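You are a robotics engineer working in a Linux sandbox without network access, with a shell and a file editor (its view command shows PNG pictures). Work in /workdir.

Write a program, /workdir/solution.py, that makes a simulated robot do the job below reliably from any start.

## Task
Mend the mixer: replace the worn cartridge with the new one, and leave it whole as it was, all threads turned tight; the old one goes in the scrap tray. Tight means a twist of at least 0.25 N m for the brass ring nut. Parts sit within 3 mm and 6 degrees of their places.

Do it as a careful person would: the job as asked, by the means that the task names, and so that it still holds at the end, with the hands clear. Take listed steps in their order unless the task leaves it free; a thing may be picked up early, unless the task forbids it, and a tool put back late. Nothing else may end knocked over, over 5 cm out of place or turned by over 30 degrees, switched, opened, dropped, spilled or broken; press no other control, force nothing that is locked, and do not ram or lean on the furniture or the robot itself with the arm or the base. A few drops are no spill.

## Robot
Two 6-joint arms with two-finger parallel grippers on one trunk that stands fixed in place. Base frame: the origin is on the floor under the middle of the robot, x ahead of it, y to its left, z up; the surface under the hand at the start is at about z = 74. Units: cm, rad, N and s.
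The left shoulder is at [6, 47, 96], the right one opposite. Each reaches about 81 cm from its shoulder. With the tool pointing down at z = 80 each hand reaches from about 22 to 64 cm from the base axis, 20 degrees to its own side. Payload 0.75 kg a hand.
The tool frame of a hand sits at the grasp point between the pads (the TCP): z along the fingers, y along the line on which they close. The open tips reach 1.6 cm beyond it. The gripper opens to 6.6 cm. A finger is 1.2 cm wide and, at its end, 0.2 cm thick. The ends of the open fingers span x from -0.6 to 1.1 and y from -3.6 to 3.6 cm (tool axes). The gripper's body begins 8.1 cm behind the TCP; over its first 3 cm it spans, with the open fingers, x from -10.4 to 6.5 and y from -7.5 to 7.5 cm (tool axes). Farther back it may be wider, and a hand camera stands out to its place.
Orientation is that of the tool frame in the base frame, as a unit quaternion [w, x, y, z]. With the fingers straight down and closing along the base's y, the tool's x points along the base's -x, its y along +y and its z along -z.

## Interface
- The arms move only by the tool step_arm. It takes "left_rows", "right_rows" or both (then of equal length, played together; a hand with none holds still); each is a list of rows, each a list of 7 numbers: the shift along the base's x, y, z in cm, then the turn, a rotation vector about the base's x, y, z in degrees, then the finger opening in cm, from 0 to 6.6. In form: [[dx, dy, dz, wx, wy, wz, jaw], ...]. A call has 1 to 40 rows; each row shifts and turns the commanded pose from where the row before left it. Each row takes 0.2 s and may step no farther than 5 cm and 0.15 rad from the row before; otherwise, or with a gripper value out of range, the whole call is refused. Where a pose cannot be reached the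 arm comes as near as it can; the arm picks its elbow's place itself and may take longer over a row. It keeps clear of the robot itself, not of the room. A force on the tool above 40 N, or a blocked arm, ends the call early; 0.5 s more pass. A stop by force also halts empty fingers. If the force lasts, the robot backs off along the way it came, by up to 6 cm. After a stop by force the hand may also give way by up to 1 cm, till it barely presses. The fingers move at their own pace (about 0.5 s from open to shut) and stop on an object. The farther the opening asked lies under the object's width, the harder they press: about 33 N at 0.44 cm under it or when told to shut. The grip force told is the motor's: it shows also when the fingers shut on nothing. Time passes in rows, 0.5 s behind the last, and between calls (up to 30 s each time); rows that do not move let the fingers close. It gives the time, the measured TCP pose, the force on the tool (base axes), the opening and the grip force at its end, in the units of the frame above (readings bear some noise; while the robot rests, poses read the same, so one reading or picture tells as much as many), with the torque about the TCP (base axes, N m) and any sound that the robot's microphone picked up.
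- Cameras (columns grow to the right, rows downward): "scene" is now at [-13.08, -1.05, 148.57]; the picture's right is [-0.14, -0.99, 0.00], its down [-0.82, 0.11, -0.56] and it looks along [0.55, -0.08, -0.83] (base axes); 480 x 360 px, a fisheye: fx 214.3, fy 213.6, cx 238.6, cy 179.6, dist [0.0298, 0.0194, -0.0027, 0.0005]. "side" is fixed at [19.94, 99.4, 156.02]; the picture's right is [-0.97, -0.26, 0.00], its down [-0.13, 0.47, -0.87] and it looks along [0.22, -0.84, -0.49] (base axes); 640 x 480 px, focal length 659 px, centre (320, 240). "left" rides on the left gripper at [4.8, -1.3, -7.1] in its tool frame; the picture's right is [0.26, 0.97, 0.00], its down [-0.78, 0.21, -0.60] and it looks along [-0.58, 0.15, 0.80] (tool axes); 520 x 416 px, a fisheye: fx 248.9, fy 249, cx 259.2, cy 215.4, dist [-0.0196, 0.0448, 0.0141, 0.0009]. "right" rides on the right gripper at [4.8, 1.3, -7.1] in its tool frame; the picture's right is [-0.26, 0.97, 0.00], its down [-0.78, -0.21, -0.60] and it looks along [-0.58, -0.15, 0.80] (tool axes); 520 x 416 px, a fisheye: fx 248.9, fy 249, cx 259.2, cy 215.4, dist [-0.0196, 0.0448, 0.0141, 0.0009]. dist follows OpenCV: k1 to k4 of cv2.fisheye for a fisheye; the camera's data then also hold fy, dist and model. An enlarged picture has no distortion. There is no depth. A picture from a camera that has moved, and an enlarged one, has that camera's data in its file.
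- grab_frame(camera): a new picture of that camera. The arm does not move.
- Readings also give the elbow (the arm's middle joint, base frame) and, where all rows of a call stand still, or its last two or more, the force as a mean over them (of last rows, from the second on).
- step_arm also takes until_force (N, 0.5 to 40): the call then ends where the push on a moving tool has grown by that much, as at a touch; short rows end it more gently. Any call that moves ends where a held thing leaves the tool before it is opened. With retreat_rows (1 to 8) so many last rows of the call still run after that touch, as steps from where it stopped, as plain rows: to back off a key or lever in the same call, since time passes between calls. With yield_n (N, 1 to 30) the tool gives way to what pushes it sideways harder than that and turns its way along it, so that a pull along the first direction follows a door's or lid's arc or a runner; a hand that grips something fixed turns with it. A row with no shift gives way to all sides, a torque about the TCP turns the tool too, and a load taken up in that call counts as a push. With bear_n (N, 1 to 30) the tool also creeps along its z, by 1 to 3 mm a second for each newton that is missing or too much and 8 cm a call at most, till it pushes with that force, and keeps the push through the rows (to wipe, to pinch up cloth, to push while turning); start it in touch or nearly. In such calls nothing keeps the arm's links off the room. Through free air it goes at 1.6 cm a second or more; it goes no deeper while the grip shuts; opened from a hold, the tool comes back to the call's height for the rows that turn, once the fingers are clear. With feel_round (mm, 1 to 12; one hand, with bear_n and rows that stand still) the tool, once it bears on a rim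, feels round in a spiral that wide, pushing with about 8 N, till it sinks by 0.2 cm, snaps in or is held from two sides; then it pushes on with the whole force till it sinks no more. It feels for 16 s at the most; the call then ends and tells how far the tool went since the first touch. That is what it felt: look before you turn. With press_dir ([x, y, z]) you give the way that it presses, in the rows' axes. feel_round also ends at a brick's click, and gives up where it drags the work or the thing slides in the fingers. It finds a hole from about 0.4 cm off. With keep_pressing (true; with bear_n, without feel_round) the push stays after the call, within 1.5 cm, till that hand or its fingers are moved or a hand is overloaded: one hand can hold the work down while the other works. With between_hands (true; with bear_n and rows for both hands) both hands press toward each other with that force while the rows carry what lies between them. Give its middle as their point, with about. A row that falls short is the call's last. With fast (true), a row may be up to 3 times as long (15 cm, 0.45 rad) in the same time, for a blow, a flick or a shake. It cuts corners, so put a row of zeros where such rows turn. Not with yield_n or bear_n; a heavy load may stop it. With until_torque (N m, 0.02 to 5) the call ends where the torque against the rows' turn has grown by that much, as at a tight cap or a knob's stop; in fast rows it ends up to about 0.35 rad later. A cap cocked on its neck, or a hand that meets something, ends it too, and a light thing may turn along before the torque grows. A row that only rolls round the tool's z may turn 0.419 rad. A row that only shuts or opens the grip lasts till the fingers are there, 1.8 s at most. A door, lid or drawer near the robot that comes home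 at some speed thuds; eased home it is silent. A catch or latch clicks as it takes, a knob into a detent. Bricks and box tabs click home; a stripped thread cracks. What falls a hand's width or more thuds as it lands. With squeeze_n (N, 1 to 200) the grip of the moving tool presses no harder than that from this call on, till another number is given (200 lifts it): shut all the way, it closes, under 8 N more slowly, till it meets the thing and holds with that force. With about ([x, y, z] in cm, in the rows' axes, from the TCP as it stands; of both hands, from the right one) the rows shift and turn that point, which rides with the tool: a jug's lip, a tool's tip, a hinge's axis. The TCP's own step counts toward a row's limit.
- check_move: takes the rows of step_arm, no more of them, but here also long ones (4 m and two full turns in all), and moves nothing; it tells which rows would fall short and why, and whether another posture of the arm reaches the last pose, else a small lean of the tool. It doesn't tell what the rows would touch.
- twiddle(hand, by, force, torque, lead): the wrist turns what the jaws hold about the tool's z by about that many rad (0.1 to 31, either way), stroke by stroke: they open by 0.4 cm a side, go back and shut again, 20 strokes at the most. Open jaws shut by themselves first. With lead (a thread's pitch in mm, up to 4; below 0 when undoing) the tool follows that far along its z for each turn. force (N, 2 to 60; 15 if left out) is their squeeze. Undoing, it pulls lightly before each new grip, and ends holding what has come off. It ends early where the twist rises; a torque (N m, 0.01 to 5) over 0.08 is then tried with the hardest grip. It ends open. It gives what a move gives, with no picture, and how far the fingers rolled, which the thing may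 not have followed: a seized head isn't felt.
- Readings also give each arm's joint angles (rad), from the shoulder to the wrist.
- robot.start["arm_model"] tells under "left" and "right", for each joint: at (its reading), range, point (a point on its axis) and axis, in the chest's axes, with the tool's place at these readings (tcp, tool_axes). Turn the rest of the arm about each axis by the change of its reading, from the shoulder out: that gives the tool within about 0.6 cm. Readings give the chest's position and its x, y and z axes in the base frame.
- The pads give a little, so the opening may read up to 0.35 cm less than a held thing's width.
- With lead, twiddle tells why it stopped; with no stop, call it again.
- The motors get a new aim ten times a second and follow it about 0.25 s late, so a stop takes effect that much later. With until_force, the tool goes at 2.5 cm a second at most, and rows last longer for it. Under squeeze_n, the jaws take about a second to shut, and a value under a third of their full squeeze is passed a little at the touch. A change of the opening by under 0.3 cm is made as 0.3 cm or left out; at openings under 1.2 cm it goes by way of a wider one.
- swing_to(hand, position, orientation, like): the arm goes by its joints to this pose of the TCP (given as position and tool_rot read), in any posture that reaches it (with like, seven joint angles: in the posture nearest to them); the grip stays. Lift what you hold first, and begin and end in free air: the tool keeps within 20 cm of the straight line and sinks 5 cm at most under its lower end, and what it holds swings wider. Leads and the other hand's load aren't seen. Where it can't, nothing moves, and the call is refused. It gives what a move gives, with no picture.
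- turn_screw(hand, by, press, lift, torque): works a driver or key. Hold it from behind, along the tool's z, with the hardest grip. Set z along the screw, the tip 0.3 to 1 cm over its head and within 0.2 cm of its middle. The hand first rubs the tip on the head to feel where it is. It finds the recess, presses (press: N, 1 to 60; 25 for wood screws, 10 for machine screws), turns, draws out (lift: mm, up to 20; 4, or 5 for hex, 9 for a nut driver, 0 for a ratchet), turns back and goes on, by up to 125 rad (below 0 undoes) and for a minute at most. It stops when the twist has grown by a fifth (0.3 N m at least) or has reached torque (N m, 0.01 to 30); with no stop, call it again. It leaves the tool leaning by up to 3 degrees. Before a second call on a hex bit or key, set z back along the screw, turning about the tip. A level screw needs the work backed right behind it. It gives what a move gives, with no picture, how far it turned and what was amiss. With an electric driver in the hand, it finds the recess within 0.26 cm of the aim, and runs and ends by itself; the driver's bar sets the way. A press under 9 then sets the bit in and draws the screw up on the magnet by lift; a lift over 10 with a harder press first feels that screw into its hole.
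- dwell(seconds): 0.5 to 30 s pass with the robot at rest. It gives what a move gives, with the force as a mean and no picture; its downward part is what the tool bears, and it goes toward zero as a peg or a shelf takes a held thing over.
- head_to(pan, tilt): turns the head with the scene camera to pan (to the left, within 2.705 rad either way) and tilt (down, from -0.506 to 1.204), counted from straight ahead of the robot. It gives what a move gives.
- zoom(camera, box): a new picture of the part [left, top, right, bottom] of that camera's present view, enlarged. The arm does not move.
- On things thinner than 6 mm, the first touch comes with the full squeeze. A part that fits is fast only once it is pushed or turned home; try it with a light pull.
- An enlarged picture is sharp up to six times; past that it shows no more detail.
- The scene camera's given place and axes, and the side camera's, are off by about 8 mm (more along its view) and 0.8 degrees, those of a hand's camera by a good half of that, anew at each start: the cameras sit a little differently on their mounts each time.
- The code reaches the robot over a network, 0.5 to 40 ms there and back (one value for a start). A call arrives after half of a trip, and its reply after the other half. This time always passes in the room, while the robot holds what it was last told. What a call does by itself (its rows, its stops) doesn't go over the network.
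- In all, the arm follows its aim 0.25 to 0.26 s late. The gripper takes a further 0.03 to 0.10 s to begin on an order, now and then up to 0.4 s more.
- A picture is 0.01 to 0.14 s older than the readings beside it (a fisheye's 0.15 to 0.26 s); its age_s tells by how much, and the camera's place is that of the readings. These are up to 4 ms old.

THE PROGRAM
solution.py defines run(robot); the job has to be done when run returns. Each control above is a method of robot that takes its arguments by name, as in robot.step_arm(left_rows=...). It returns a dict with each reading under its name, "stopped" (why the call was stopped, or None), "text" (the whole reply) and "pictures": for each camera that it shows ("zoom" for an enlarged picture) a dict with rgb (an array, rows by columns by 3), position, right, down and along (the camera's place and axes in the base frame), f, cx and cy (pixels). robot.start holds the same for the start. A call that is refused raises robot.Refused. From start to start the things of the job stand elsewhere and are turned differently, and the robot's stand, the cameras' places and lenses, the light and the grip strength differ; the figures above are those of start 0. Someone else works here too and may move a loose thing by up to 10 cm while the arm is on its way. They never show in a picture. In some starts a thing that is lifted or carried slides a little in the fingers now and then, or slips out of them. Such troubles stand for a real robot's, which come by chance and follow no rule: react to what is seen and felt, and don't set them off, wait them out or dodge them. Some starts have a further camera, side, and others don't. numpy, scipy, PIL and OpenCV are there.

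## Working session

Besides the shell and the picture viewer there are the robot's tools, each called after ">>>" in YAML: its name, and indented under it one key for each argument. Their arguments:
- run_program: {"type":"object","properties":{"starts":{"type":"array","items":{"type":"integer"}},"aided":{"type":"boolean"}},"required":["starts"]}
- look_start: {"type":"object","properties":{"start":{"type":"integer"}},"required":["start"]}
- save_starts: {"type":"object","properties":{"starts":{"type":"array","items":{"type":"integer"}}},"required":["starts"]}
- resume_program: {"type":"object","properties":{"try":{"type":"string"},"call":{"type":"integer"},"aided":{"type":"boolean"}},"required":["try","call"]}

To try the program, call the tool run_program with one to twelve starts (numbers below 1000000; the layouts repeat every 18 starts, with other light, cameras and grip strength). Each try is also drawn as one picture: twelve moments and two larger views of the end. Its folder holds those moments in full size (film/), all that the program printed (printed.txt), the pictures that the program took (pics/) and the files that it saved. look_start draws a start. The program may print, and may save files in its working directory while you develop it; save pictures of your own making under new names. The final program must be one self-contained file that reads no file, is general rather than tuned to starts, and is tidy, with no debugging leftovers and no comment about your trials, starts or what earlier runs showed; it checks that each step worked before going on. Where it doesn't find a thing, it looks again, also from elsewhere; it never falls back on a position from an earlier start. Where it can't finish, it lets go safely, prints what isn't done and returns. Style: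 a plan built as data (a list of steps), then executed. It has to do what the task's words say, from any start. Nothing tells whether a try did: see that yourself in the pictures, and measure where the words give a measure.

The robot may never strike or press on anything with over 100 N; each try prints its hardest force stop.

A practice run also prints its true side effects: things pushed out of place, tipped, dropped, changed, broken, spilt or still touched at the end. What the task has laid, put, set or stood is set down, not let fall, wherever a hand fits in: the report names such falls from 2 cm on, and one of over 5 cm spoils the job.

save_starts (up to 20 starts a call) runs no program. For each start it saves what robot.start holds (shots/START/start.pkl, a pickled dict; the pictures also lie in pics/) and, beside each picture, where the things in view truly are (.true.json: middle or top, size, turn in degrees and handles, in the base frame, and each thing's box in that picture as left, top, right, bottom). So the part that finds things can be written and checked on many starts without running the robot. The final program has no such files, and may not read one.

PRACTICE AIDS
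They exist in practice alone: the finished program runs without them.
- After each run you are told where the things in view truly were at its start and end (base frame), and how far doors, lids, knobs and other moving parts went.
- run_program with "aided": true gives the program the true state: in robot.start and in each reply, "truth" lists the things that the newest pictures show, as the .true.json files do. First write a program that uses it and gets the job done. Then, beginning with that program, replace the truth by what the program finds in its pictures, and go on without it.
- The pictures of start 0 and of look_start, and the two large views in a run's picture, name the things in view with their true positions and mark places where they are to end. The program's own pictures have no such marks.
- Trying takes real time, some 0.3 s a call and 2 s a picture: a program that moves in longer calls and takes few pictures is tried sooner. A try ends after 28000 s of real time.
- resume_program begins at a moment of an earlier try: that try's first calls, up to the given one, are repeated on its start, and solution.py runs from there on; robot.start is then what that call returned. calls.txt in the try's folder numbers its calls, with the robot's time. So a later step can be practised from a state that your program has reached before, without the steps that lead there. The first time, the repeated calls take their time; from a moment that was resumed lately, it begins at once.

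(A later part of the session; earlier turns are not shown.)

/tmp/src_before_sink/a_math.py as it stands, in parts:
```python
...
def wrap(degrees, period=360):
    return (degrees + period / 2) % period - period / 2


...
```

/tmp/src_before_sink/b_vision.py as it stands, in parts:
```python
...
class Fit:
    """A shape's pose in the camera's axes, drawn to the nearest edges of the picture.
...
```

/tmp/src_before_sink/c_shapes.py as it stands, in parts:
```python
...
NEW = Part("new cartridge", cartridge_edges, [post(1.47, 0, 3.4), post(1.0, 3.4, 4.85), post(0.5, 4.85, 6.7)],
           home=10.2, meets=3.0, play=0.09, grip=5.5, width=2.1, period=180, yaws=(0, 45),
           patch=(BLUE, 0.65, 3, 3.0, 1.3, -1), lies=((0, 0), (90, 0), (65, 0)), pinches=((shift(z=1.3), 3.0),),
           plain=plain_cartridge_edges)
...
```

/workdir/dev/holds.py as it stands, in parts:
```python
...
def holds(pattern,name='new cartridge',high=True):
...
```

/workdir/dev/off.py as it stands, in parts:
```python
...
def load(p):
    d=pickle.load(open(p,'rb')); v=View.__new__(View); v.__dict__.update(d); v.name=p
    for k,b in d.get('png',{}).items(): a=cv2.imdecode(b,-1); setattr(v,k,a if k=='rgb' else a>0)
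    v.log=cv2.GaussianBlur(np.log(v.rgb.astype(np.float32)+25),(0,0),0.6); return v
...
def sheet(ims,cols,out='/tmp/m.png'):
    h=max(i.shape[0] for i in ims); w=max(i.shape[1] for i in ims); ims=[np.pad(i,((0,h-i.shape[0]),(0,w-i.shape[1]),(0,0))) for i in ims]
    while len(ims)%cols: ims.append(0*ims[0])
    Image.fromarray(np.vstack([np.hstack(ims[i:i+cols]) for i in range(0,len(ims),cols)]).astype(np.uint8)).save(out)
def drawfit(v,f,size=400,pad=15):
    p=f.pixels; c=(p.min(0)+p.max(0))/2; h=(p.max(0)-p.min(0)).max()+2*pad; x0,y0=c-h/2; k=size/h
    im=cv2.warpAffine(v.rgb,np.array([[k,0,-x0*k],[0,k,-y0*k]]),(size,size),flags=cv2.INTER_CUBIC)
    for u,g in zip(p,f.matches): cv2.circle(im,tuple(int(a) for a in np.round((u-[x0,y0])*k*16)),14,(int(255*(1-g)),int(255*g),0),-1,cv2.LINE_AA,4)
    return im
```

```bash
cd /workdir && sed -n 1,330p src/f_job.py
```

```text
# ---------------------------------------------------------------- the job

STROKE = 90             # the wrist turns the nut from so many degrees on one side to as many on the other
TIGHT = 0.55            # N m as read; the reading holds some friction
MEETING = (37, 0, 110)  # where one hand passes a part to the other
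AREAS = [((47, -20), 26), ((47, 0), 26), ((47, 20), 26)]      # middles and half widths of what lies within reach


def fitting_tilts(part):
    """A part that has to be turned to the mixer is held with the fingers straight down."""
    return TILTS[:1] if part.period else TILTS


class Job:
    def __init__(self, robot):
        self.robot, self.arms = robot, [Arm(robot, name) for name in ("right", "left")]
        self.head = self.bench = self.main = None
        self.finds = []

    # -- getting about

    def park(self, arm):
        if apart(arm.pose, arm.parking)[0] > 5:
            arm.go(*(self.bench.route(arm, arm.parking, arm.jaw) if self.bench else [arm.parking]), pace=3)

    def travel(self, arm, goal, jaw=OPEN):
        for other in self.arms:
            if other is not arm:
                self.park(other)
        arm.go(*self.bench.route(arm, goal, jaw), pace=3, jaw=None if arm.held else jaw)

    def rise(self, arm, cm, pace=1.0):
        arm.go(arm.within_reach(shift(z=cm) @ arm.pose), pace=pace)

    def let_go(self, arm, jaw=OPEN):
        arm.ease()
        arm.grip(jaw)
        self.rise(arm, LIFT + 1)

    # -- looking

    def survey(self):
        """Find the mixer and the table's edges."""
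        for arm in self.arms:
            self.park(arm)
        self.head = Head(self.robot)
        mixer = self.find_mixer()
        at, view = mixer[:3, 3], self.head.first
        front = nearest_border(view, at, 180, 4, (-35, 35), -LIGHT / 0.2)
        if front is None:
            raise Trouble("the table's edge is not seen")
        sides = [nearest_border(view, at, way, 4, (-15, 15), -LIGHT / 0.2) for way in (-90, 90)]
        leaflet = nearest_border(view, at + [-3, 25, 0], 0, 24, (-25, 25), BLUE / 0.09)
        self.bench = Bench(mixer, [edge for edge in (front, *sides, leaflet) if edge is not None], leaflet)
        self.arms.sort(key=lambda arm: norm(arm.points[1] - at))
        self.main = self.arms[0]

    def find_mixer(self):
        shape = mixer_shape({part: part.home for part in (WORN, NUT, DOME, LEVER)})
        for middle, half in AREAS:
            view = self.head.look(np.array([*middle, TABLE + 8]), half)
            for lever in lever_guesses(view, np.array([*middle, TABLE + LEVER.home]), half):
                guess, cov = inv(view.pose) @ lever @ shift(z=-LEVER.home), spread((2, 2, 0.8), (0.8, 0.8, 8))
                dots = view.project(apply(lever, DOTS))
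                found = fit(view, *pinned(view, guess, cov, DOTS + UP * LEVER.home, dots, 1.0), shape)
                if found.share > 0.45:
                    return stood(view, found.pose)
        raise Trouble("the mixer is not seen")

    def calibrate(self):
        """Let each hand learn its true place from a few views of the mixer."""
        mixer, shape = self.bench.mixer, mixer_shape(self.bench.seated)
        for arm in self.arms[::-1]:
            arm.anchor, good = mixer, 0
            tilt, turns = (0, (0, 55, -55, 25, -25, 90)) if arm is self.main else (25, (0, 25, -25, 10, -10, 35))
            for askew in turns:
                self.travel(arm, arm.within_reach(arm.facing(apply(mixer, (0, 0, 24 if good else 27)), askew, tilt)))
                view = arm.look()
                if arm.learn_seat(view):
                    levers = [] if good else lever_guesses(view, apply(mixer, UP * LEVER.home), 10)
                    options = [view.project(apply(lever, DOTS)) for lever in levers] + [None]
                    good += any(arm.learn_place(view, mixer, shape, dots) for dots in options)
                if good == 3:
                    break
            else:
                raise Trouble("the %s hand's camera does not see the mixer" % arm.name)

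    def sight_mixer(self, arm, doubtful=None):
        view = arm.look()
        if arm.held:
            view.hide_part(arm.held, arm.pose @ arm.hold)
        if not arm.learn_place(view, self.bench.mixer, mixer_shape(self.bench.seated, doubtful)):
            raise Trouble("the mixer does not look as it should")
        return view

    def sight(self, camera, part, middle=None, half=14):
        """Look for a part on the table, round middle or its last place. True if it is found."""
        last = self.bench.places.get(part)
        middle, hand = last[:3, 3] if middle is None else middle, camera is not self.head
        view = camera.look() if hand else camera.look(middle, half)
        self.bench.hide_others(view, part)
        if hand and camera.held:
            view.hide_part(camera.held, camera.pose @ camera.hold)
        options = [guess for guess in guesses(view, part, middle, half) if self.bench.inland(guess[:3, 3]) > -1][:4]
        if last is not None:
            options.sort(key=lambda guess: apart(guess, last)[0])
            options.insert(sum(apart(guess, last)[0] < 2.5 for guess in options), last)
        cov = spread((0.7, 0.7, 0.4), (1.5, 1.5, 15 if part.period else 0.1))
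        for guess in options:
            rough = best_fit(view, [inv(view.pose) @ guess @ spin(yaw) for yaw in part.yaws], cov, part.shape)
            if rough.share < 0.25 or rough.score < 10:
                continue
            close, found = closer(camera, view, part, rough)
            if found.share < CLEAR or not right_colour(close, found, part):
                continue
            if hand and part is NEW:
                found = lugs_sorted_out(close, found)
            if hand and part is not TRAY:
                camera.learn_level(close, found)
            self.bench.places[part] = stood(close, found.pose)
            return True
        return False

    def search(self, part):
        """Look for a part all over the table: with the head, then with the hands."""
        self.bench.forget(part)
        for arm in self.arms:
            self.park(arm)
        if any(self.sight(self.head, part, np.array([*middle, TABLE]), half) for middle, half in AREAS):
            return
        for arm in self.arms:
            for far, side in ((35, 0), (50, 0), (50, -12), (35, 14)):
                at = np.array([far, side * arm.side, TABLE])
                self.travel(arm, arm.within_reach(arm.facing(at + 26 * UP)))
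                if self.sight(arm, part, at, 22):
                    return
        raise Trouble("the %s is not seen" % part.name)

    def sight_fallen(self, arm, part):
        """Look anew at a fallen part. True if it is still there."""
        view, pose = arm.look(), self.bench.places[part]
        rough = fit(view, inv(view.pose) @ pose, spread(0.45, (4, 4, 6 if part is LEVER else 0.1)), part.any_way)
        close, found = closer(arm, view, part, rough, part.any_way)
        if found.whole > CLEAR:
            self.bench.places[part] = close.pose @ found.pose
        return found.whole > CLEAR

    def look_over(self, part, at):
        """Look from above for a part that lies any way near a point. Gives how well it shows, and its pose."""
        bench, above, shape = self.bench, np.array([*at[:2], TABLE + 24]), part.any_way
        arm = max(self.arms, key=lambda arm: min(arm.spare(arm.facing(above)), 0))
        self.travel(arm, arm.within_reach(arm.facing(above)))
        view = arm.look()
        if bench.on_axis(upright(at)):
            arm.learn_place(view, bench.mixer, mixer_shape(bench.seated))
            view, groups, slide = arm.enlarge(square(at, 6)), perched_poses(part, bench.mixer), 0.5
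            shape = seated_shape(part) if part in (NEW, WORN) else shape
        else:
            levels = [0, BLOCK[2]] if norm((at - bench.mixer[:3, 3])[:2]) < 14 else [0]
            view, groups, slide = arm.enlarge(square(at, 8)), lying_poses(part, at, levels), 1.7
            bench.hide_others(view, part)
        close, found = closer(arm, view, part, best_lie(view, part, groups, shape, slide), shape)
        pose = close.pose @ found.pose
        return found.whole * right_colour(close, found, part) * (bench.inland(pose[:3, 3]) > -0.5), pose

    def search_fallen(self, part):
        """Look for a part that may have fallen: on the mixer, wherever the table has changed, and where it was."""
        bench = self.bench
        bench.forget(part)
        for arm in self.arms:
            self.park(arm)
        self.robot.dwell(seconds=2)
        view, last = self.head.look(*WORKPLACE), bench.last[part][:3, 3]
        bench.hide_others(view, part)
        points = [at for at in self.head.changes(view) if bench.inland(at) > -0.5][:5]
        points.insert(1, bench.mixer[:3, 3] + UP * (part.home + 2))
        merit, pose = CLEAR, None
        for at in points + ([last] if last[2] < TABLE + 8 else []):
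            shows, seen = self.look_over(part, at)
            shows -= 0.06 * sum(thing is part and apart(seen, tried)[0] < 3 for thing, tried in self.finds)
            if shows > merit:
                merit, pose = shows, seen
            if merit > 0.44:
                break
        if pose is None:
            raise Trouble("the %s is not seen" % part.name)
        self.finds.append((part, pose))
        bench.note_fallen(part, pose)

    def locate(self, part):
        if self.bench.knows(part) or self.holder(part):
            return
        if part.lies and part in self.bench.last:
            self.search_fallen(part)
        else:
            self.search(part)

    # -- taking and setting down

    def sight_again(self, arm, part):
        if part in self.bench.seated:
            self.sight_mixer(arm)
        elif part in self.bench.fallen:
            return self.sight_fallen(arm, part) or self.search_fallen(part)
        else:
            return self.sight(arm, part) or self.search(part)
        return True

    def reach_for(self, arm, part, tilts=(0,)):
        """Bring the open fingers round a part, wherever it is. Gives its width between them."""
        seen = False
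        for _ in range(7):
            grip = self.bench.best_grip(arm, part, tilts)
            if grip is None:
                raise Trouble("the %s hand cannot get at the %s" % (arm.name, part.name))
            (tool, width, jaw), fallen = grip, part in self.bench.fallen
            ready = shift(z=LIFT + fallen) @ tool
            distance, angle = apart(arm.pose, ready)
            if not seen or distance > 5 or angle > 10 or jaw != arm.jaw:
                self.travel(arm, arm.within_reach(shift(z=2.6) @ ready), jaw)
            elif not arm.is_at(ready, 0, 0.25 if fallen else 0.15):
                arm.settle(ready, within=0.08)
            else:
                (arm.sink if fallen else arm.lower_to)(tool)
                return width
            seen = self.sight_again(arm, part)
        raise Trouble("the hand does not come to rest over the %s" % part.name)

    def pick_up(self, arm, part, tilts=(0,)):
        """Take a part and lift it straight up: off the table, or clear of the mixer."""
        width = self.reach_for(arm, part, tilts)
        pose = self.bench.pose(part)
        self.bench.forget(part)
        arm.shut_on(part, width)
        arm.held, arm.hold = part, inv(arm.pose) @ pose
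        if self.bench.on_axis(pose):
            self.rise(arm, max((self.clear_of_mixer() - pose)[2, 3], 2), pace=0.5)
        else:
            self.rise(arm, 3.5)
            if arm.has(part):
                arm.measure_hold(arm.look())

    def clear_of_mixer(self):
        """The pose of a part that hangs clear over the mixer's axis."""
        top = max([MIXER.bars[1][1][2]] + [z + part.skin()[-1][:, 2].max() for part, z in self.bench.seated.items()])
        return self.bench.mixer @ shift(z=top + 2)

    def take_out(self, part, tilts=(0,)):
        if part is NUT:
            self.unscrew()
        self.pick_up(self.main, part, tilts)

    def set_down(self, arm, pose):
        """Stand the held part in a pose on the table or in the tray."""
        part = arm.held
        self.travel(arm, shift(z=3.2) @ pose @ inv(arm.hold))
        arm.measure_hold(arm.look())
        tool = pose @ inv(arm.hold)
        arm.settle(shift(z=0.8) @ tool, tip=part.grip, within=0.25, tries=3)
        arm.lower_to(tool, 0.1)
        while arm.strain < 0.25 and arm.over(tool) > -0.6:
            arm.lower(0.25)
        self.bench.places[part] = upright([*(arm.pose @ arm.hold)[:2, 3], TABLE], heading(pose))
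        self.let_go(arm, opening(part.width))

    def set_aside(self, arm, taker=None, tilts=(0,)):
        """Stand the held part on the table; if that can be, where the taker can get it."""
        part = arm.held
        pose = self.bench.best_spot(arm, part, inv(arm.hold), taker, tilts)[1]
        pose = self.bench.best_spot(arm, part, inv(arm.hold))[1] if pose is None else pose
        if pose is None:
            raise Trouble("there is no room on the table for the %s" % part.name)
        self.set_down(arm, pose)
        if not self.sight(arm, part):
            self.bench.forget(part)
            self.locate(part)

    def put_back(self, arm):
        """Lay the held part down as it was picked up."""
        tool = self.bench.last[arm.held] @ inv(arm.hold)
        self.travel(arm, shift(z=3.2) @ tool)
        arm.sink(tool)
        self.let_go(arm, opening(arm.width))

    def stand_ready(self, taker, part, tilts):
        """See to it that a part stands on the table where the taker can get it with one of these tilts."""
        bench = self.bench
        for _ in range(4):
            self.locate(part)
            if bench.knows(part) and part not in bench.fallen and bench.best_grip(taker, part, tilts):
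                return
            arm = self.holder(part) or self.get_hold(part, taker, tilts)
            self.set_aside(arm if arm.has(part) else self.hand_over(arm, taker, tilts), taker, tilts)
        raise Trouble("the %s does not come within the %s hand's reach" % (part.name, taker.name))

    def holder(self, part):
        return next((arm for arm in self.arms if arm.held is part), None)

    def pincher(self, part):
        return next((arm for arm in self.arms if self.bench.best_pinch(arm, part)), None)

    def get_hold(self, part, taker, tilts):
        """Pick a part up with a hand that can bring it to the taker, or else in any way. Gives that hand."""
        bench = self.bench
        for tilt, arm in product(() if part in bench.fallen else TILTS, self.arms):
            if bench.best_grip(arm, part, [tilt]) and bench.can_relay(arm, part, tilt, taker, tilts):
                self.pick_up(arm, part, [tilt])
                return arm
        bench.fallen.add(part)
        arm = self.pincher(part) or taker
        self.pick_up(arm, part)
        return arm

    def fetch(self, taker, part, tilts):
        self.stand_ready(taker, part, tilts)
        self.pick_up(taker, part, tilts)

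    # -- righting a fallen part

    def hand_over(self, giver, taker, tilts):
        """Pass a part that is held from its side or foot to the other hand, which takes it from its top."""
        part, other = giver.held, self.arms[giver is self.arms[0]]
        tilt = next((tilt for tilt in TILTS if self.bench.can_relay(other, part, tilt, taker, tilts)), 0)
        own = inv(giver.hold)
        grip = second_grip(part, own, giver.width, tilt)[0]
        across = Rotation.align_vectors([[0, other.side, 0]], [own[:3, 2] - grip[:3, 2]])[0].as_matrix()
        meeting = min((shift(*MEETING) @ pitch(degrees) @ frame(across) for degrees in range(0, 360, 20)),
                      key=lambda pose: max(giver.effort(pose @ own), other.effort(pose @ grip)))
```

```bash
cd /workdir && sed -n 330,610p src/f_job.py
```

```text
                      key=lambda pose: max(giver.effort(pose @ own), other.effort(pose @ grip)))
        self.travel(giver, giver.waiting)
        other.grip(opening(part.width))
        try:
            giver.swing(meeting @ own)
            other.swing(meeting @ grip @ shift(z=-9))
            hold = self.close_in(other, part, giver.pose @ giver.hold, grip)
            other.shut_on(part, part.width)
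            giver.grip(opening(giver.width))
            other.held, other.hold = part, hold
        finally:
            self.separate(giver, other)
        return other

    def close_in(self, arm, part, pose, grip):
        """Bring the open fingers round a part that the other hand holds out. Gives the part's pose in the tool's axes."""
        cov = spread(0.7, (5, 5, 15 if part.period else 0.1))
        for back in (5, 2.5, 2.5, 2.5):
            view = arm.look()
            rough = best_fit(view, [inv(view.pose) @ pose @ spin(yaw) for yaw in part.yaws], cov, part.shape)
            close, found = closer(arm, view, part, rough)
            if found.share < CLEAR:
                raise Trouble("the %s hand does not see the %s in the other one" % (arm.name, part.name))
            seen = close.pose @ found.pose
            grip = grip if part is LEVER else spin(heading(inv(seen) @ pose)) @ grip
            pose, cov = seen, spread(0.3, (2, 2, 5 if part.period else 0.1))
            if norm((inv(pose @ grip) @ arm.pose)[:3, 3] + 2.5 * UP) < 0.3:
                break
            arm.go(pose @ grip @ shift(z=-back), pace=1)
        arm.go(pose @ grip, pace=1)
        return inv(arm.pose) @ pose

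    def separate(self, *arms):
        """Take the hands apart, the empty one first, and point them down again."""
        for arm in sorted(arms, key=lambda arm: arm.held is not None):
            if not arm.held:
                arm.grip(arm.jaw or opening(arm.gap))
                arm.go(arm.pose @ shift(z=-7 * (arm.pose[1, 3] * arm.side < 6)), pace=1.5)
            arm.swing(arm.waiting if arm.held else arm.parking)

    # -- the nut

    def grip_nut(self, askew):
        self.main.grip(OPEN)
        self.main.roll_round(apply(self.bench.pose(NUT), UP * NUT.grip), askew)
        self.main.shut_on(NUT, NUT.width)

    def leave_nut(self):
        self.main.grip(OPEN)
        self.rise(self.main, LIFT + 1)

    def unscrew(self):
        """Undo the nut till it has risen out of its thread and then follows a light pull."""
        arm, seated = self.main, self.bench.seated
        self.reach_for(arm, NUT)
        for _ in range(14):
            self.grip_nut(-STROKE)
            arm.roll(2 * STROKE)
            seated[NUT] = min(seated[NUT] + PITCH * 2 * STROKE / 360, NUT.home + THREAD + 0.1)
            if seated[NUT] > NUT.home + THREAD + 0.05 and self.comes_up():
                seated[NUT] = NUT.home + THREAD
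                return self.leave_nut()
        raise Trouble("the ring nut does not come off")

    def comes_up(self):
        arm, start = self.main, self.main.pose
        self.rise(arm, 0.8)
        risen = arm.over(start)
        arm.go(start)
        return risen > 0.35

    def screw_home(self):
        arm, seated = self.main, self.bench.seated
        self.reach_for(arm, NUT)
        for stroke in range(12):
            self.grip_nut(STROKE)
            push = 0.8 if stroke < 2 else 0.0
            arm.lower(push)
            if arm.roll(-2 * STROKE, 6, until_torque=0.3)["stopped"]:
                if self.tighten():
                    seated[NUT] = NUT.home
                    return self.leave_nut()
            else:
                arm.lower(-push)
                seated[NUT] = max(seated[NUT] - PITCH * 2 * STROKE / 360, NUT.home)
        raise Trouble("the ring nut does not come tight")

    def tighten(self):
        arm = self.main
        for _ in range(20):
            arm.roll(-1.5)
            if arm.twist > TIGHT:
                return True
        return False

    # -- fitting

    def enter(self, part):
        """Lead the held part onto the mixer till it has passed where they meet. Gives the tool's pose for home."""
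        arm = self.main
        yaws = np.arange(0, 360, part.period or 10)
        yaw = min(yaws, key=lambda yaw: abs(arm.askew(self.bench.mixer @ spin(yaw) @ inv(arm.hold))))
        self.travel(arm, arm.within_reach(self.clear_of_mixer() @ spin(yaw) @ inv(arm.hold)))
        for _ in range(10):
            if not arm.measure_hold(self.sight_mixer(arm)):
                self.set_aside(arm)
                raise Trouble("the %s was not seen in the hand as it should be" % part.name)
            home = self.bench.mixer @ shift(z=part.home) @ spin(yaw) @ inv(arm.hold)
            ready = shift(z=part.meets + 0.45) @ home
            if not arm.is_at(ready, part.grip, part.play):
                arm.settle(ready, part.grip, 0.7 * part.play)
            elif arm.sink(shift(z=max(part.meets - 1.3, 0.5)) @ home, part.grip, 1.0):
                return home
            else:
                arm.ease()
                self.rise(arm, 1 - arm.over(ready))
        raise Trouble("the %s does not go onto the mixer" % part.name)

    def push_in(self, home):
        """Lower the cartridge to its seat, feeling for the notches if the lugs miss them."""
        arm, tip = self.main, NEW.grip - LUGS[0, 2]
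        for degrees in (3, -6, 7, -8, 9, -10, 5, 0):
            if arm.sink(home, tip):
                return arm.lower_to(home, 0.3)
            arm.lower(0.45 - arm.strain, 1.5 * arm.aside(home, tip))
            arm.roll(degrees, 1.5)
        raise Trouble("the cartridge's lugs do not go into the notches")

    def press_on(self, part):
        """Press a part that sits loosely on the mixer home, with the fingertips on its top."""
        arm, grip = self.main, self.bench.best_grip(self.main, part, (0,))
        if grip is None:
            raise Trouble("the hand cannot get over the %s" % part.name)
        tool = shift(z=part.top + TIPS - part.grip) @ grip[0]
        self.travel(arm, arm.within_reach(shift(z=3.5) @ tool), 2.6)
        self.sight_mixer(arm, part)
        arm.settle(shift(z=1.0) @ tool, within=0.15)
        arm.bear_down(shift(z=-0.6) @ tool, 35)
        arm.ease()
        self.rise(arm, 2.5)
        arm.grip(OPEN)
        if not arm.snapped:
            raise Trouble("the %s does not snap home" % part.name)

    def check_seat(self, part):
        arm, home = self.main, self.bench.mixer @ shift(z=part.home)
        view = self.sight_mixer(arm, part)
        shape = seated_shape(part)
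        rough = fit(view, inv(view.pose) @ home, spread((0.06, 0.06, 0.3), (1, 1, 4 if part.period else 0.1)), shape)
        close, found = closer(arm, view, part, rough, shape)
        off = inv(home) @ close.pose @ found.pose
        if found.share < CLEAR or norm(off[:3, 3]) > 0.25 or abs(heading(off)) > 5:
            self.bench.seated[part] += max(off[2, 3], 0)
            raise Trouble("the %s does not sit in its place" % part.name)

    # -- the plan's steps

    def take_off(self, part):
        def merit(tilt):
            return self.bench.best_spot(self.main, part, grip_on(part, tilt))[0] - TILT_COST * tilt
        if part in self.bench.seated:
            self.take_out(part, [max(fitting_tilts(part), key=merit)])
        if self.main.has(part):
            self.set_aside(self.main)
        else:
            self.stand_ready(self.main, part, fitting_tilts(part))

    def scrap(self, part):
        self.locate(part)
        if part in self.bench.seated:
            self.take_out(part)
        self.locate(TRAY)
        arm = self.holder(part)
        if not arm and self.bench.in_tray(self.bench.pose(part)) and not self.pincher(part):
            return
        if not arm or not arm.has(part) or self.bench.tray_spot(arm, inv(arm.hold)) is None:
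            able = {arm: [tilt for tilt in TILTS if self.bench.tray_spot(arm, grip_on(part, tilt)) is not None]
                    for arm in self.arms}
            arm = min(self.arms, key=lambda arm: min(able[arm], default=90))
            if not able[arm]:
                raise Trouble("no hand reaches the scrap tray")
            self.fetch(arm, part, able[arm])
        for _ in range(4):
            pose = self.bench.tray_spot(arm, inv(arm.hold))
            if pose is None:
                raise Trouble("the %s hand does not reach the scrap tray" % arm.name)
            tray = self.bench.places[TRAY]
            self.travel(arm, arm.within_reach(shift(z=6) @ pose @ inv(arm.hold)))
            if not self.sight(arm, TRAY):
                self.search(TRAY)
            elif apart(tray, self.bench.places[TRAY])[0] < 0.7:
                return self.set_down(arm, pose)
        raise Trouble("the scrap tray does not stay in one place")

    def put_on(self, part):
        arm = self.main
        self.locate(part)
        if part in self.bench.seated:
            self.take_out(part)
        if not arm.has(part):
            self.fetch(arm, part, fitting_tilts(part))
        arm.snapped = False
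        home = self.enter(part)
        if part is NEW:
            self.push_in(home)
        elif part is NUT:
            arm.lower_to(shift(z=THREAD) @ home, 0.2)
        else:
            arm.lower_to(home, 0.3)
            arm.bear_down(shift(z=-0.15) @ home, 16)
        self.bench.seated[part] = part.home + THREAD * (part is NUT)
        self.let_go(arm)
        if part is NUT:
            self.screw_home()
        elif part is not NEW and not arm.snapped:
            self.press_on(part)
        self.check_seat(part)

    def withdraw(self):
        for arm in self.arms:
            if arm.held:
                (self.set_aside if arm.has(arm.held) else self.put_back)(arm)
            self.park(arm)

    def recover(self):
        """After a step has failed: take the hands straight up, out of whatever they are at."""
        for part in list(self.bench.fallen) if self.bench else ():
            self.bench.forget(part)
        for arm in self.arms:
            if self.bench and apart(arm.pose, arm.parking)[0] > 5:
                arm.ease()
                if not arm.held:
                    arm.grip(OPEN)
                self.rise(arm, np.clip(TABLE + 24 - arm.pose[2, 3], 0, 5))


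PLAN = [
    ("find the mixer", Job.survey),
    ("find the new cartridge", Job.locate, NEW),
    ("find the scrap tray", Job.locate, TRAY),
    ("calibrate the hands", Job.calibrate),
    ("take the lever off", Job.take_off, LEVER),
    ("take the dome cover off", Job.take_off, DOME),
    ("take the ring nut off", Job.take_off, NUT),
    ("put the worn cartridge in the scrap tray", Job.scrap, WORN),
    ("put the new cartridge in", Job.put_on, NEW),
    ("screw the ring nut on", Job.put_on, NUT),
    ("press the dome cover on", Job.put_on, DOME),
    ("press the lever on", Job.put_on, LEVER),
    ("take the hands away", Job.withdraw),
]
TRIES = 6


def attempt(job, name, step, *things):
    troubles = Trouble, job.robot.Refused, ValueError
    for _ in range(TRIES):
        try:
            step(job, *things)
            return True
        except troubles as trouble:
            print("%s: %s" % (name, trouble))
        try:
            job.recover()
        except troubles as trouble:
            print("backing off: %s" % trouble)
    return False


def run(robot):
    job = Job(robot)
    for done, step in enumerate(PLAN):
        if not attempt(job, *step):
            attempt(job, *PLAN[-1])
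            print("Not done:", "; ".join(name for name, *_ in PLAN[done:-1] or PLAN[-1:]))
            return
    print("The mixer is mended.")
```

```bash
cd /workdir && cat dev/holds.py; echo ------; cat dev/off.py; echo ------; cat dev/wrap.py; cat dev/ed.py; ls runs | tail -30; df -h /workdir | tail -1; nproc
```

```text
exec(open('/workdir/dev/off.py').read())
import re,os
def holds(pattern,name='new cartridge',high=True):
    out=[]
    for f in sorted(sum((glob.glob('/workdir/runs/'+p+'/log.txt') for p in pattern.split()),[])):
        L=open(f).read().split('\n'); d=os.path.dirname(f)
        src=f if '= mixer' in open(f).read() else '/workdir/runs/045_'+d.split('_')[-1]+'/log.txt'
        my=float(re.search(r'= mixer.*?yaw (\S+)',open(src).read()).group(1))
        for i,l in enumerate(L):
            m=re.search(r'= hold '+name+r' .*?yaw (\S+) at \[(.*?)\].*?yaw (\S+) <true#(\d+).*?foot (\S+) yaw (\S+) tilt (\d+)',l)
            if m and (float(m.group(5))>86)==high:
                v=re.search(r'fit v(\d+)',L[i-1]).group(1)
                if v==m.group(4) and os.path.exists(f'{d}/v{v}.pkl'): out.append(dict(p=f'{d}/v{v}.pkl',hold=float(m.group(1)),true=float(m.group(6))+my+35,got=float(m.group(3)),tilt=int(m.group(7))))
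    return out
if __name__=='__main__':
    H=holds('038_* 039_* 044_* 045_* 047_*'); print(len(H)); by={}
    for h in H: by.setdefault((h['p'].split('/')[-2],int(wrap(h['hold'],180)//12)),[]).append(h)
    for k,hs in sorted(by.items(),key=lambda x:wrap(x[1][0]['hold'],180)): print(k[0][:3]+k[0][9:],int(wrap(hs[0]['hold'],180)),[round(wrap(h['got']-h['true'],180)) for h in hs][:14],end=' | ')
------
import sys,pickle,glob,json,time
for f in sorted(glob.glob('/workdir/src/*.py')): exec(compile(open(f).read(),f,'exec'))
from PIL import Image
np.set_printoptions(precision=2,suppress=True,linewidth=200)
def load(p):
    d=pickle.load(open(p,'rb')); v=View.__new__(View); v.__dict__.update(d); v.name=p
    for k,b in d.get('png',{}).items(): a=cv2.imdecode(b,-1); setattr(v,k,a if k=='rgb' else a>0)
    v.log=cv2.GaussianBlur(np.log(v.rgb.astype(np.float32)+25),(0,0),0.6); return v
SC=[f'/workdir/runs/033_start{k}' for k in range(12)]+[f'/workdir/runs/034_start{k}' for k in range(30,36)]
def sheet(ims,cols,out='/tmp/m.png'):
    h=max(i.shape[0] for i in ims); w=max(i.shape[1] for i in ims); ims=[np.pad(i,((0,h-i.shape[0]),(0,w-i.shape[1]),(0,0))) for i in ims]
    while len(ims)%cols: ims.append(0*ims[0])
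    Image.fromarray(np.vstack([np.hstack(ims[i:i+cols]) for i in range(0,len(ims),cols)]).astype(np.uint8)).save(out)
def drawfit(v,f,size=400,pad=15):
    p=f.pixels; c=(p.min(0)+p.max(0))/2; h=(p.max(0)-p.min(0)).max()+2*pad; x0,y0=c-h/2; k=size/h
    im=cv2.warpAffine(v.rgb,np.array([[k,0,-x0*k],[0,k,-y0*k]]),(size,size),flags=cv2.INTER_CUBIC)
    for u,g in zip(p,f.matches): cv2.circle(im,tuple(int(a) for a in np.round((u-[x0,y0])*k*16)),14,(int(255*(1-g)),int(255*g),0),-1,cv2.LINE_AA,4)
    return im
------


import pickle, sys, io, time, traceback
from PIL import Image
np.set_printoptions(precision=2, suppress=True, linewidth=200)
LOG = open('log.txt', 'w'); DEPTH = [0]; SPY = [None]
RESUME = None
def log(*a): print(' ' * DEPTH[0] + ' '.join(str(x) for x in a), file=LOG, flush=True)
PARTS = {p.name: p for p in (MIXER, NEW, WORN, NUT, DOME, LEVER, TRAY)}
TRUE = {'new cartridge': 'new cartridge', 'worn cartridge': 'worn cartridge', 'ring nut': 'brass ring nut', 'dome cover': 'dome cover', 'lever': 'mixer lever', 'scrap tray': 'scrap tray'}
class Spy:
    def __init__(s, robot):
        s.r = robot; s.start = robot.start; s.Refused = robot.Refused; s.truth = {}; s.n = 0; s.take(robot.start); s.clock = 0
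    def take(s, r):
        for t in r.get('truth') or []:
            if 'centre' in t: s.truth[t['name']] = dict(t, n=s.n)
    def __getattr__(s, name):
        f = getattr(s.r, name)
        def call(**kw):
            r = f(**kw); s.n += 1; s.take(r); s.clock = r.get('clock', s.clock)
            if 'clock' in r and name != 'head_to':
                h = kw.get('hand') or ('left' if 'left_rows' in kw else 'right')
                std = ('clock', 'left_', 'right_', 'chest', 'head pan', 'left joints', 'right joints')
                ex = ' | '.join(l for l in r['text'].split('\n') if not l.startswith(std))
                o = {k: v for k, v in kw.items() if not k.endswith('rows') and k != 'hand'}
                rows = np.array(kw.get(h + '_rows', [[0] * 7]))
                if name == 'dwell':
                    log(f"#{s.n} dwel gap={r['right_finger_gap']},{r['left_finger_gap']} {ex[:300] if 'heard' in ex else ''}")
                else:
                    log(f"#{s.n} {h[0]} n{len(rows)} d{rows[:,:3].sum(0)} w{rows[:,3:6].sum(0).round(1)} {o or ''} t={r['clock']} p={r[h+'_position']} F={r[h+'_ft_force']} Tz={r[h+'_wrist_torque'][2]} gap={r[h+'_finger_gap']} gf={r[h+'_gripper_force']} {ex[:300]}")
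            return r
        return call
def truth(part):
    t = SPY[0].truth.get(TRUE.get(part.name))
    return '' if t is None else f"<true#{t['n']} {t['centre']} foot {t['foot_top_z'][0]} yaw {wrap(t['yaw'] + 90):.1f} tilt {t['tilt']}>"
def pstr(T): return f"{T[:3,3]} z{np.degrees(T[:2,2]).round(1)} yaw {heading(T):.1f}"
def show(a):
    if isinstance(a, (Part, Arm)): return a.name
    if isinstance(a, np.ndarray): return pstr(a) if a.shape == (4, 4) else str(a)
    if isinstance(a, (View, Fit, Head)) or callable(a): return type(a).__name__
    if isinstance(a, float): return f'{a:.2f}'
    return str(a)[:60]
def traced(cls, name, after=None, quiet=False):
    f = getattr(cls, name)
    def g(s, *a, **k):
        if not quiet: log('>', name, getattr(s, 'name', ''), *[show(x) for x in a], *[f'{p}={show(x)}' for p, x in k.items()], f'@{SPY[0].n}')
        DEPTH[0] += 1
        try:
            r = f(s, *a, **k)
            if after: after(s, r, *a, **k)
            return r
        except ValueError as e:
            if not getattr(e, 'told', 0): log('!! ValueError', traceback.format_exc()); e.told = 1
            raise
        except Trouble as e:
            if not getattr(e, 'told', 0): log('!!', e); e.told = 1
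            raise
        finally: DEPTH[0] -= 1
    g.__name__ = name; setattr(cls, name, g)
VIEWS = []
def draw(view):
    im = view.rgb.copy(); im[view.hidden] = im[view.hidden] * 0.8 + np.array([0, 0, 40])
    for f in view.fits:
        if f.count:
            for u, g in zip(f.pixels, f.matches): cv2.circle(im, tuple(int(a) for a in np.round(u * 16)), 14, (int(255 * (1 - g)), int(255 * g), 0), -1, cv2.LINE_AA, 4)
    return im
def flush():
    for v in VIEWS:
        Image.fromarray(draw(v)).save(f'v{v.n}.jpg', quality=88)
        d = {k: x for k, x in v.__dict__.items() if k not in ('log', 'fits', 'rgb', 'hidden', 'rim')}
        d['png'] = {k: cv2.imencode('.png', getattr(v, k).astype(np.uint8))[1] for k in ('rgb', 'hidden', 'rim')}
        pickle.dump(d, open(f'v{v.n}.pkl', 'wb'))
    VIEWS.clear()
_init = View.__init__
def init(s, picture):
    _init(s, picture); s.fits = []; s.asked = []; s.n = SPY[0].n; s.truth = dict(SPY[0].truth)
    if s.n: VIEWS.append(s)
View.__init__ = init
_fit = fit
def fit(view, guess, cov, shape):
    f = _fit(view, guess, cov, shape); view.fits.append(f); who = getattr(getattr(shape, '__self__', None), 'name', None) or shape.__qualname__.split('.')[0]
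    view.asked.append((who, guess, cov, f.pose))
    d = untwist(inv(guess) @ f.pose); log(f'fit v{view.n} {who} n{f.count} sc{f.score:.0f} sh{f.share:.2f} wh{f.whole:.2f} d{d[:3]} {np.degrees(d[3:]).round(1)}'); return f
def a_sight(s, r, camera, part, *a): log('= sight', part.name, r and pstr(s.bench.places[part]), truth(part))
def a_hold(s, r, *a):
    log('= hold' if r else '!! unseen hold', s.held.name, pstr(inv(s.hold) ), 'at', pstr(s.pose @ s.hold), truth(s.held))
def a_settle(s, r, pose, tip=0.0, *a, **k): log('= miss', ((s.pose - pose) @ [0, 0, tip, 1])[:3], f'{apart(s.pose, pose)[1]:.2f}')
def a_place(s, r, *a): log('= place', r, 'err', np.degrees(s.errors[:6]).round(1), s.errors[6:9], 'tool', pstr(s.pose @ DOWN))
def a_lower(s, r, *a): log(f'= z {s.pose[2,3]:.2f} strain {s.strain:.2f}', *([pstr(s.pose @ s.hold)] if s.held else []))
def a_survey(s, r): log('= mixer', pstr(s.bench.mixer), truth(DOME), [f'{-apply(inv(b), s.bench.mixer[:3,3])[0]:.1f}/{heading(b):.0f}' for b in s.bench.borders])
def a_over(s, r, part, at): log(f'= over {r[0]:.2f}', r[1][:3, 3], f'lean {lean(r[1]):.0f}', truth(part))
def a_fallen(s, r, arm, part): log('= fallen', r, s.bench.places[part][:3, 3], f'lean {lean(s.bench.places[part]):.0f}', truth(part))
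AFTER = {'sight': a_sight, 'survey': a_survey, 'look_over': a_over, 'sight_fallen': a_fallen}
for n, f in list(vars(Job).items()):
    if callable(f) and n not in ('__init__', 'park', 'clear_of_mixer', 'locate', 'grip_nut', 'holder', 'pincher'): traced(Job, n, AFTER.get(n))
def a_round(s, r, c, k): log('= round', c - apply(s.pose, (PAD, 0, 0)))
traced(Arm, 'roll_round', a_round, True); traced(Arm, 'measure_hold', a_hold, True); traced(Arm, 'settle', a_settle); traced(Arm, 'learn_place', a_place, True); traced(Arm, 'lower', a_lower, True)
PLAN = [(n, getattr(Job, f.__name__), *a) for n, f, *a in PLAN]
class P(pickle.Pickler):
    def persistent_id(s, o):
        return 'robot' if isinstance(o, Spy) else o.name if isinstance(o, Part) else 'Job' if o is Job else None
def state(job):
    d = lambda o, skip=(): {k: v for k, v in o.__dict__.items() if k not in skip}
    return dict(arms=[d(a, ('reply', 'wide')) for a in job.arms], bench=job.bench and d(job.bench), job=d(job, ('arms', 'bench', 'head', 'main')), n=SPY[0].n,
                wide=job.head and d(job.head.wide, ('fits',)), first=job.head and d(job.head.first, ('fits',)))
_attempt = attempt
def attempt(job, name, step, *things):
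    flush(); k = [p[0] for p in PLAN].index(name); log(f'==== {k} {name} @{SPY[0].n} t={SPY[0].clock}')
    P(open(f'ck{SPY[0].n}.pkl', 'wb')).dump(dict(state(job), step=k))
    return _attempt(job, name, step, *things)
def restored(path):
    class U(pickle.Unpickler):
        def persistent_load(s, i): return SPY[0] if i == 'robot' else PARTS[i]
    d = U(open(path, 'rb')).load()
    def make(cls, dd): o = cls.__new__(cls); o.__dict__.update(dd); return o
    job = make(Job, d['job']); job.arms = [make(Arm, a) for a in d['arms']]; job.main = job.arms[0]; job.bench = make(Bench, d['bench'])
    job.head = make(Head, dict(robot=SPY[0], wide=make(View, dict(d['wide'], fits=[])), first=make(View, dict(d['first'], fits=[])))); SPY[0].n = d['n']
    return job, d['step']
_run = run
def run(robot):
    global Job, PLAN
    SPY[0] = Spy(robot)
    try:
        if RESUME:
            job, k = restored(RESUME[0])
            for step in PLAN[k:RESUME[1]]:
                if not attempt(job, *step): print('FAILED', step[0]); break
        else: _run(SPY[0])
    except Exception:
        log(traceback.format_exc()); print(traceback.format_exc()[-600:])
    finally:
        log(f'==== end @{SPY[0].n} t={SPY[0].clock}'); flush()
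def sub(f,a,b,n=1):
    f='/workdir/'+f; s=open(f).read(); assert s.count(a)>=1,(f,a); assert n==0 or s.count(a)==n,(f,a,s.count(a)); open(f,'w').write(s.replace(a,b))
040_start135
040_start137
040_start138
041_start143
042_start0
042_start2
042_start4
042_start8
043_start0
043_start2
043_start4
043_start8
044_start0
044_start2
044_start4
044_start8
045_start216
045_start217
045_start218
045_start219
045_start220
045_start221
045_start222
045_start223
045_start224
045_start225
045_start226
045_start227
046_start0
047_start225
/dev/vda        252G  8.8G   73G  11% /
2
```

```bash
cd /workdir && cat > /tmp/t1.py <<'EOF'
exec(open('/workdir/dev/holds.py').read().split("if __name__")[0])
H=holds('038_* 039_* 044_* 045_* 047_*')
H=[h for h in H if h['tilt']<4]
by={}
for h in H: by.setdefault((h['p'].split('/')[-2],int(wrap(h['hold'],180)//12)),[]).append(h)
ims=[]
ks=sorted(by.items(),key=lambda x:wrap(x[1][0]['hold'],180))
print(len(ks))
for k,hs in ks[::2][:16]:
    h=hs[0]; v=load(h['p']); who,guess,cov,pose=v.asked[-1]
    f=Fit(v,pose,guess,cov,NEW.shape)
    im=drawfit(v,f,380,8); cv2.putText(im,f"{wrap(h['hold'],180):.0f} e{wrap(h['got']-h['true'],180):.1f}",(5,20),0,0.6,(255,255,0),2); ims.append(im)
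sheet(ims,4)
EOF
python3 /tmp/t1.py
```

```text
39
```

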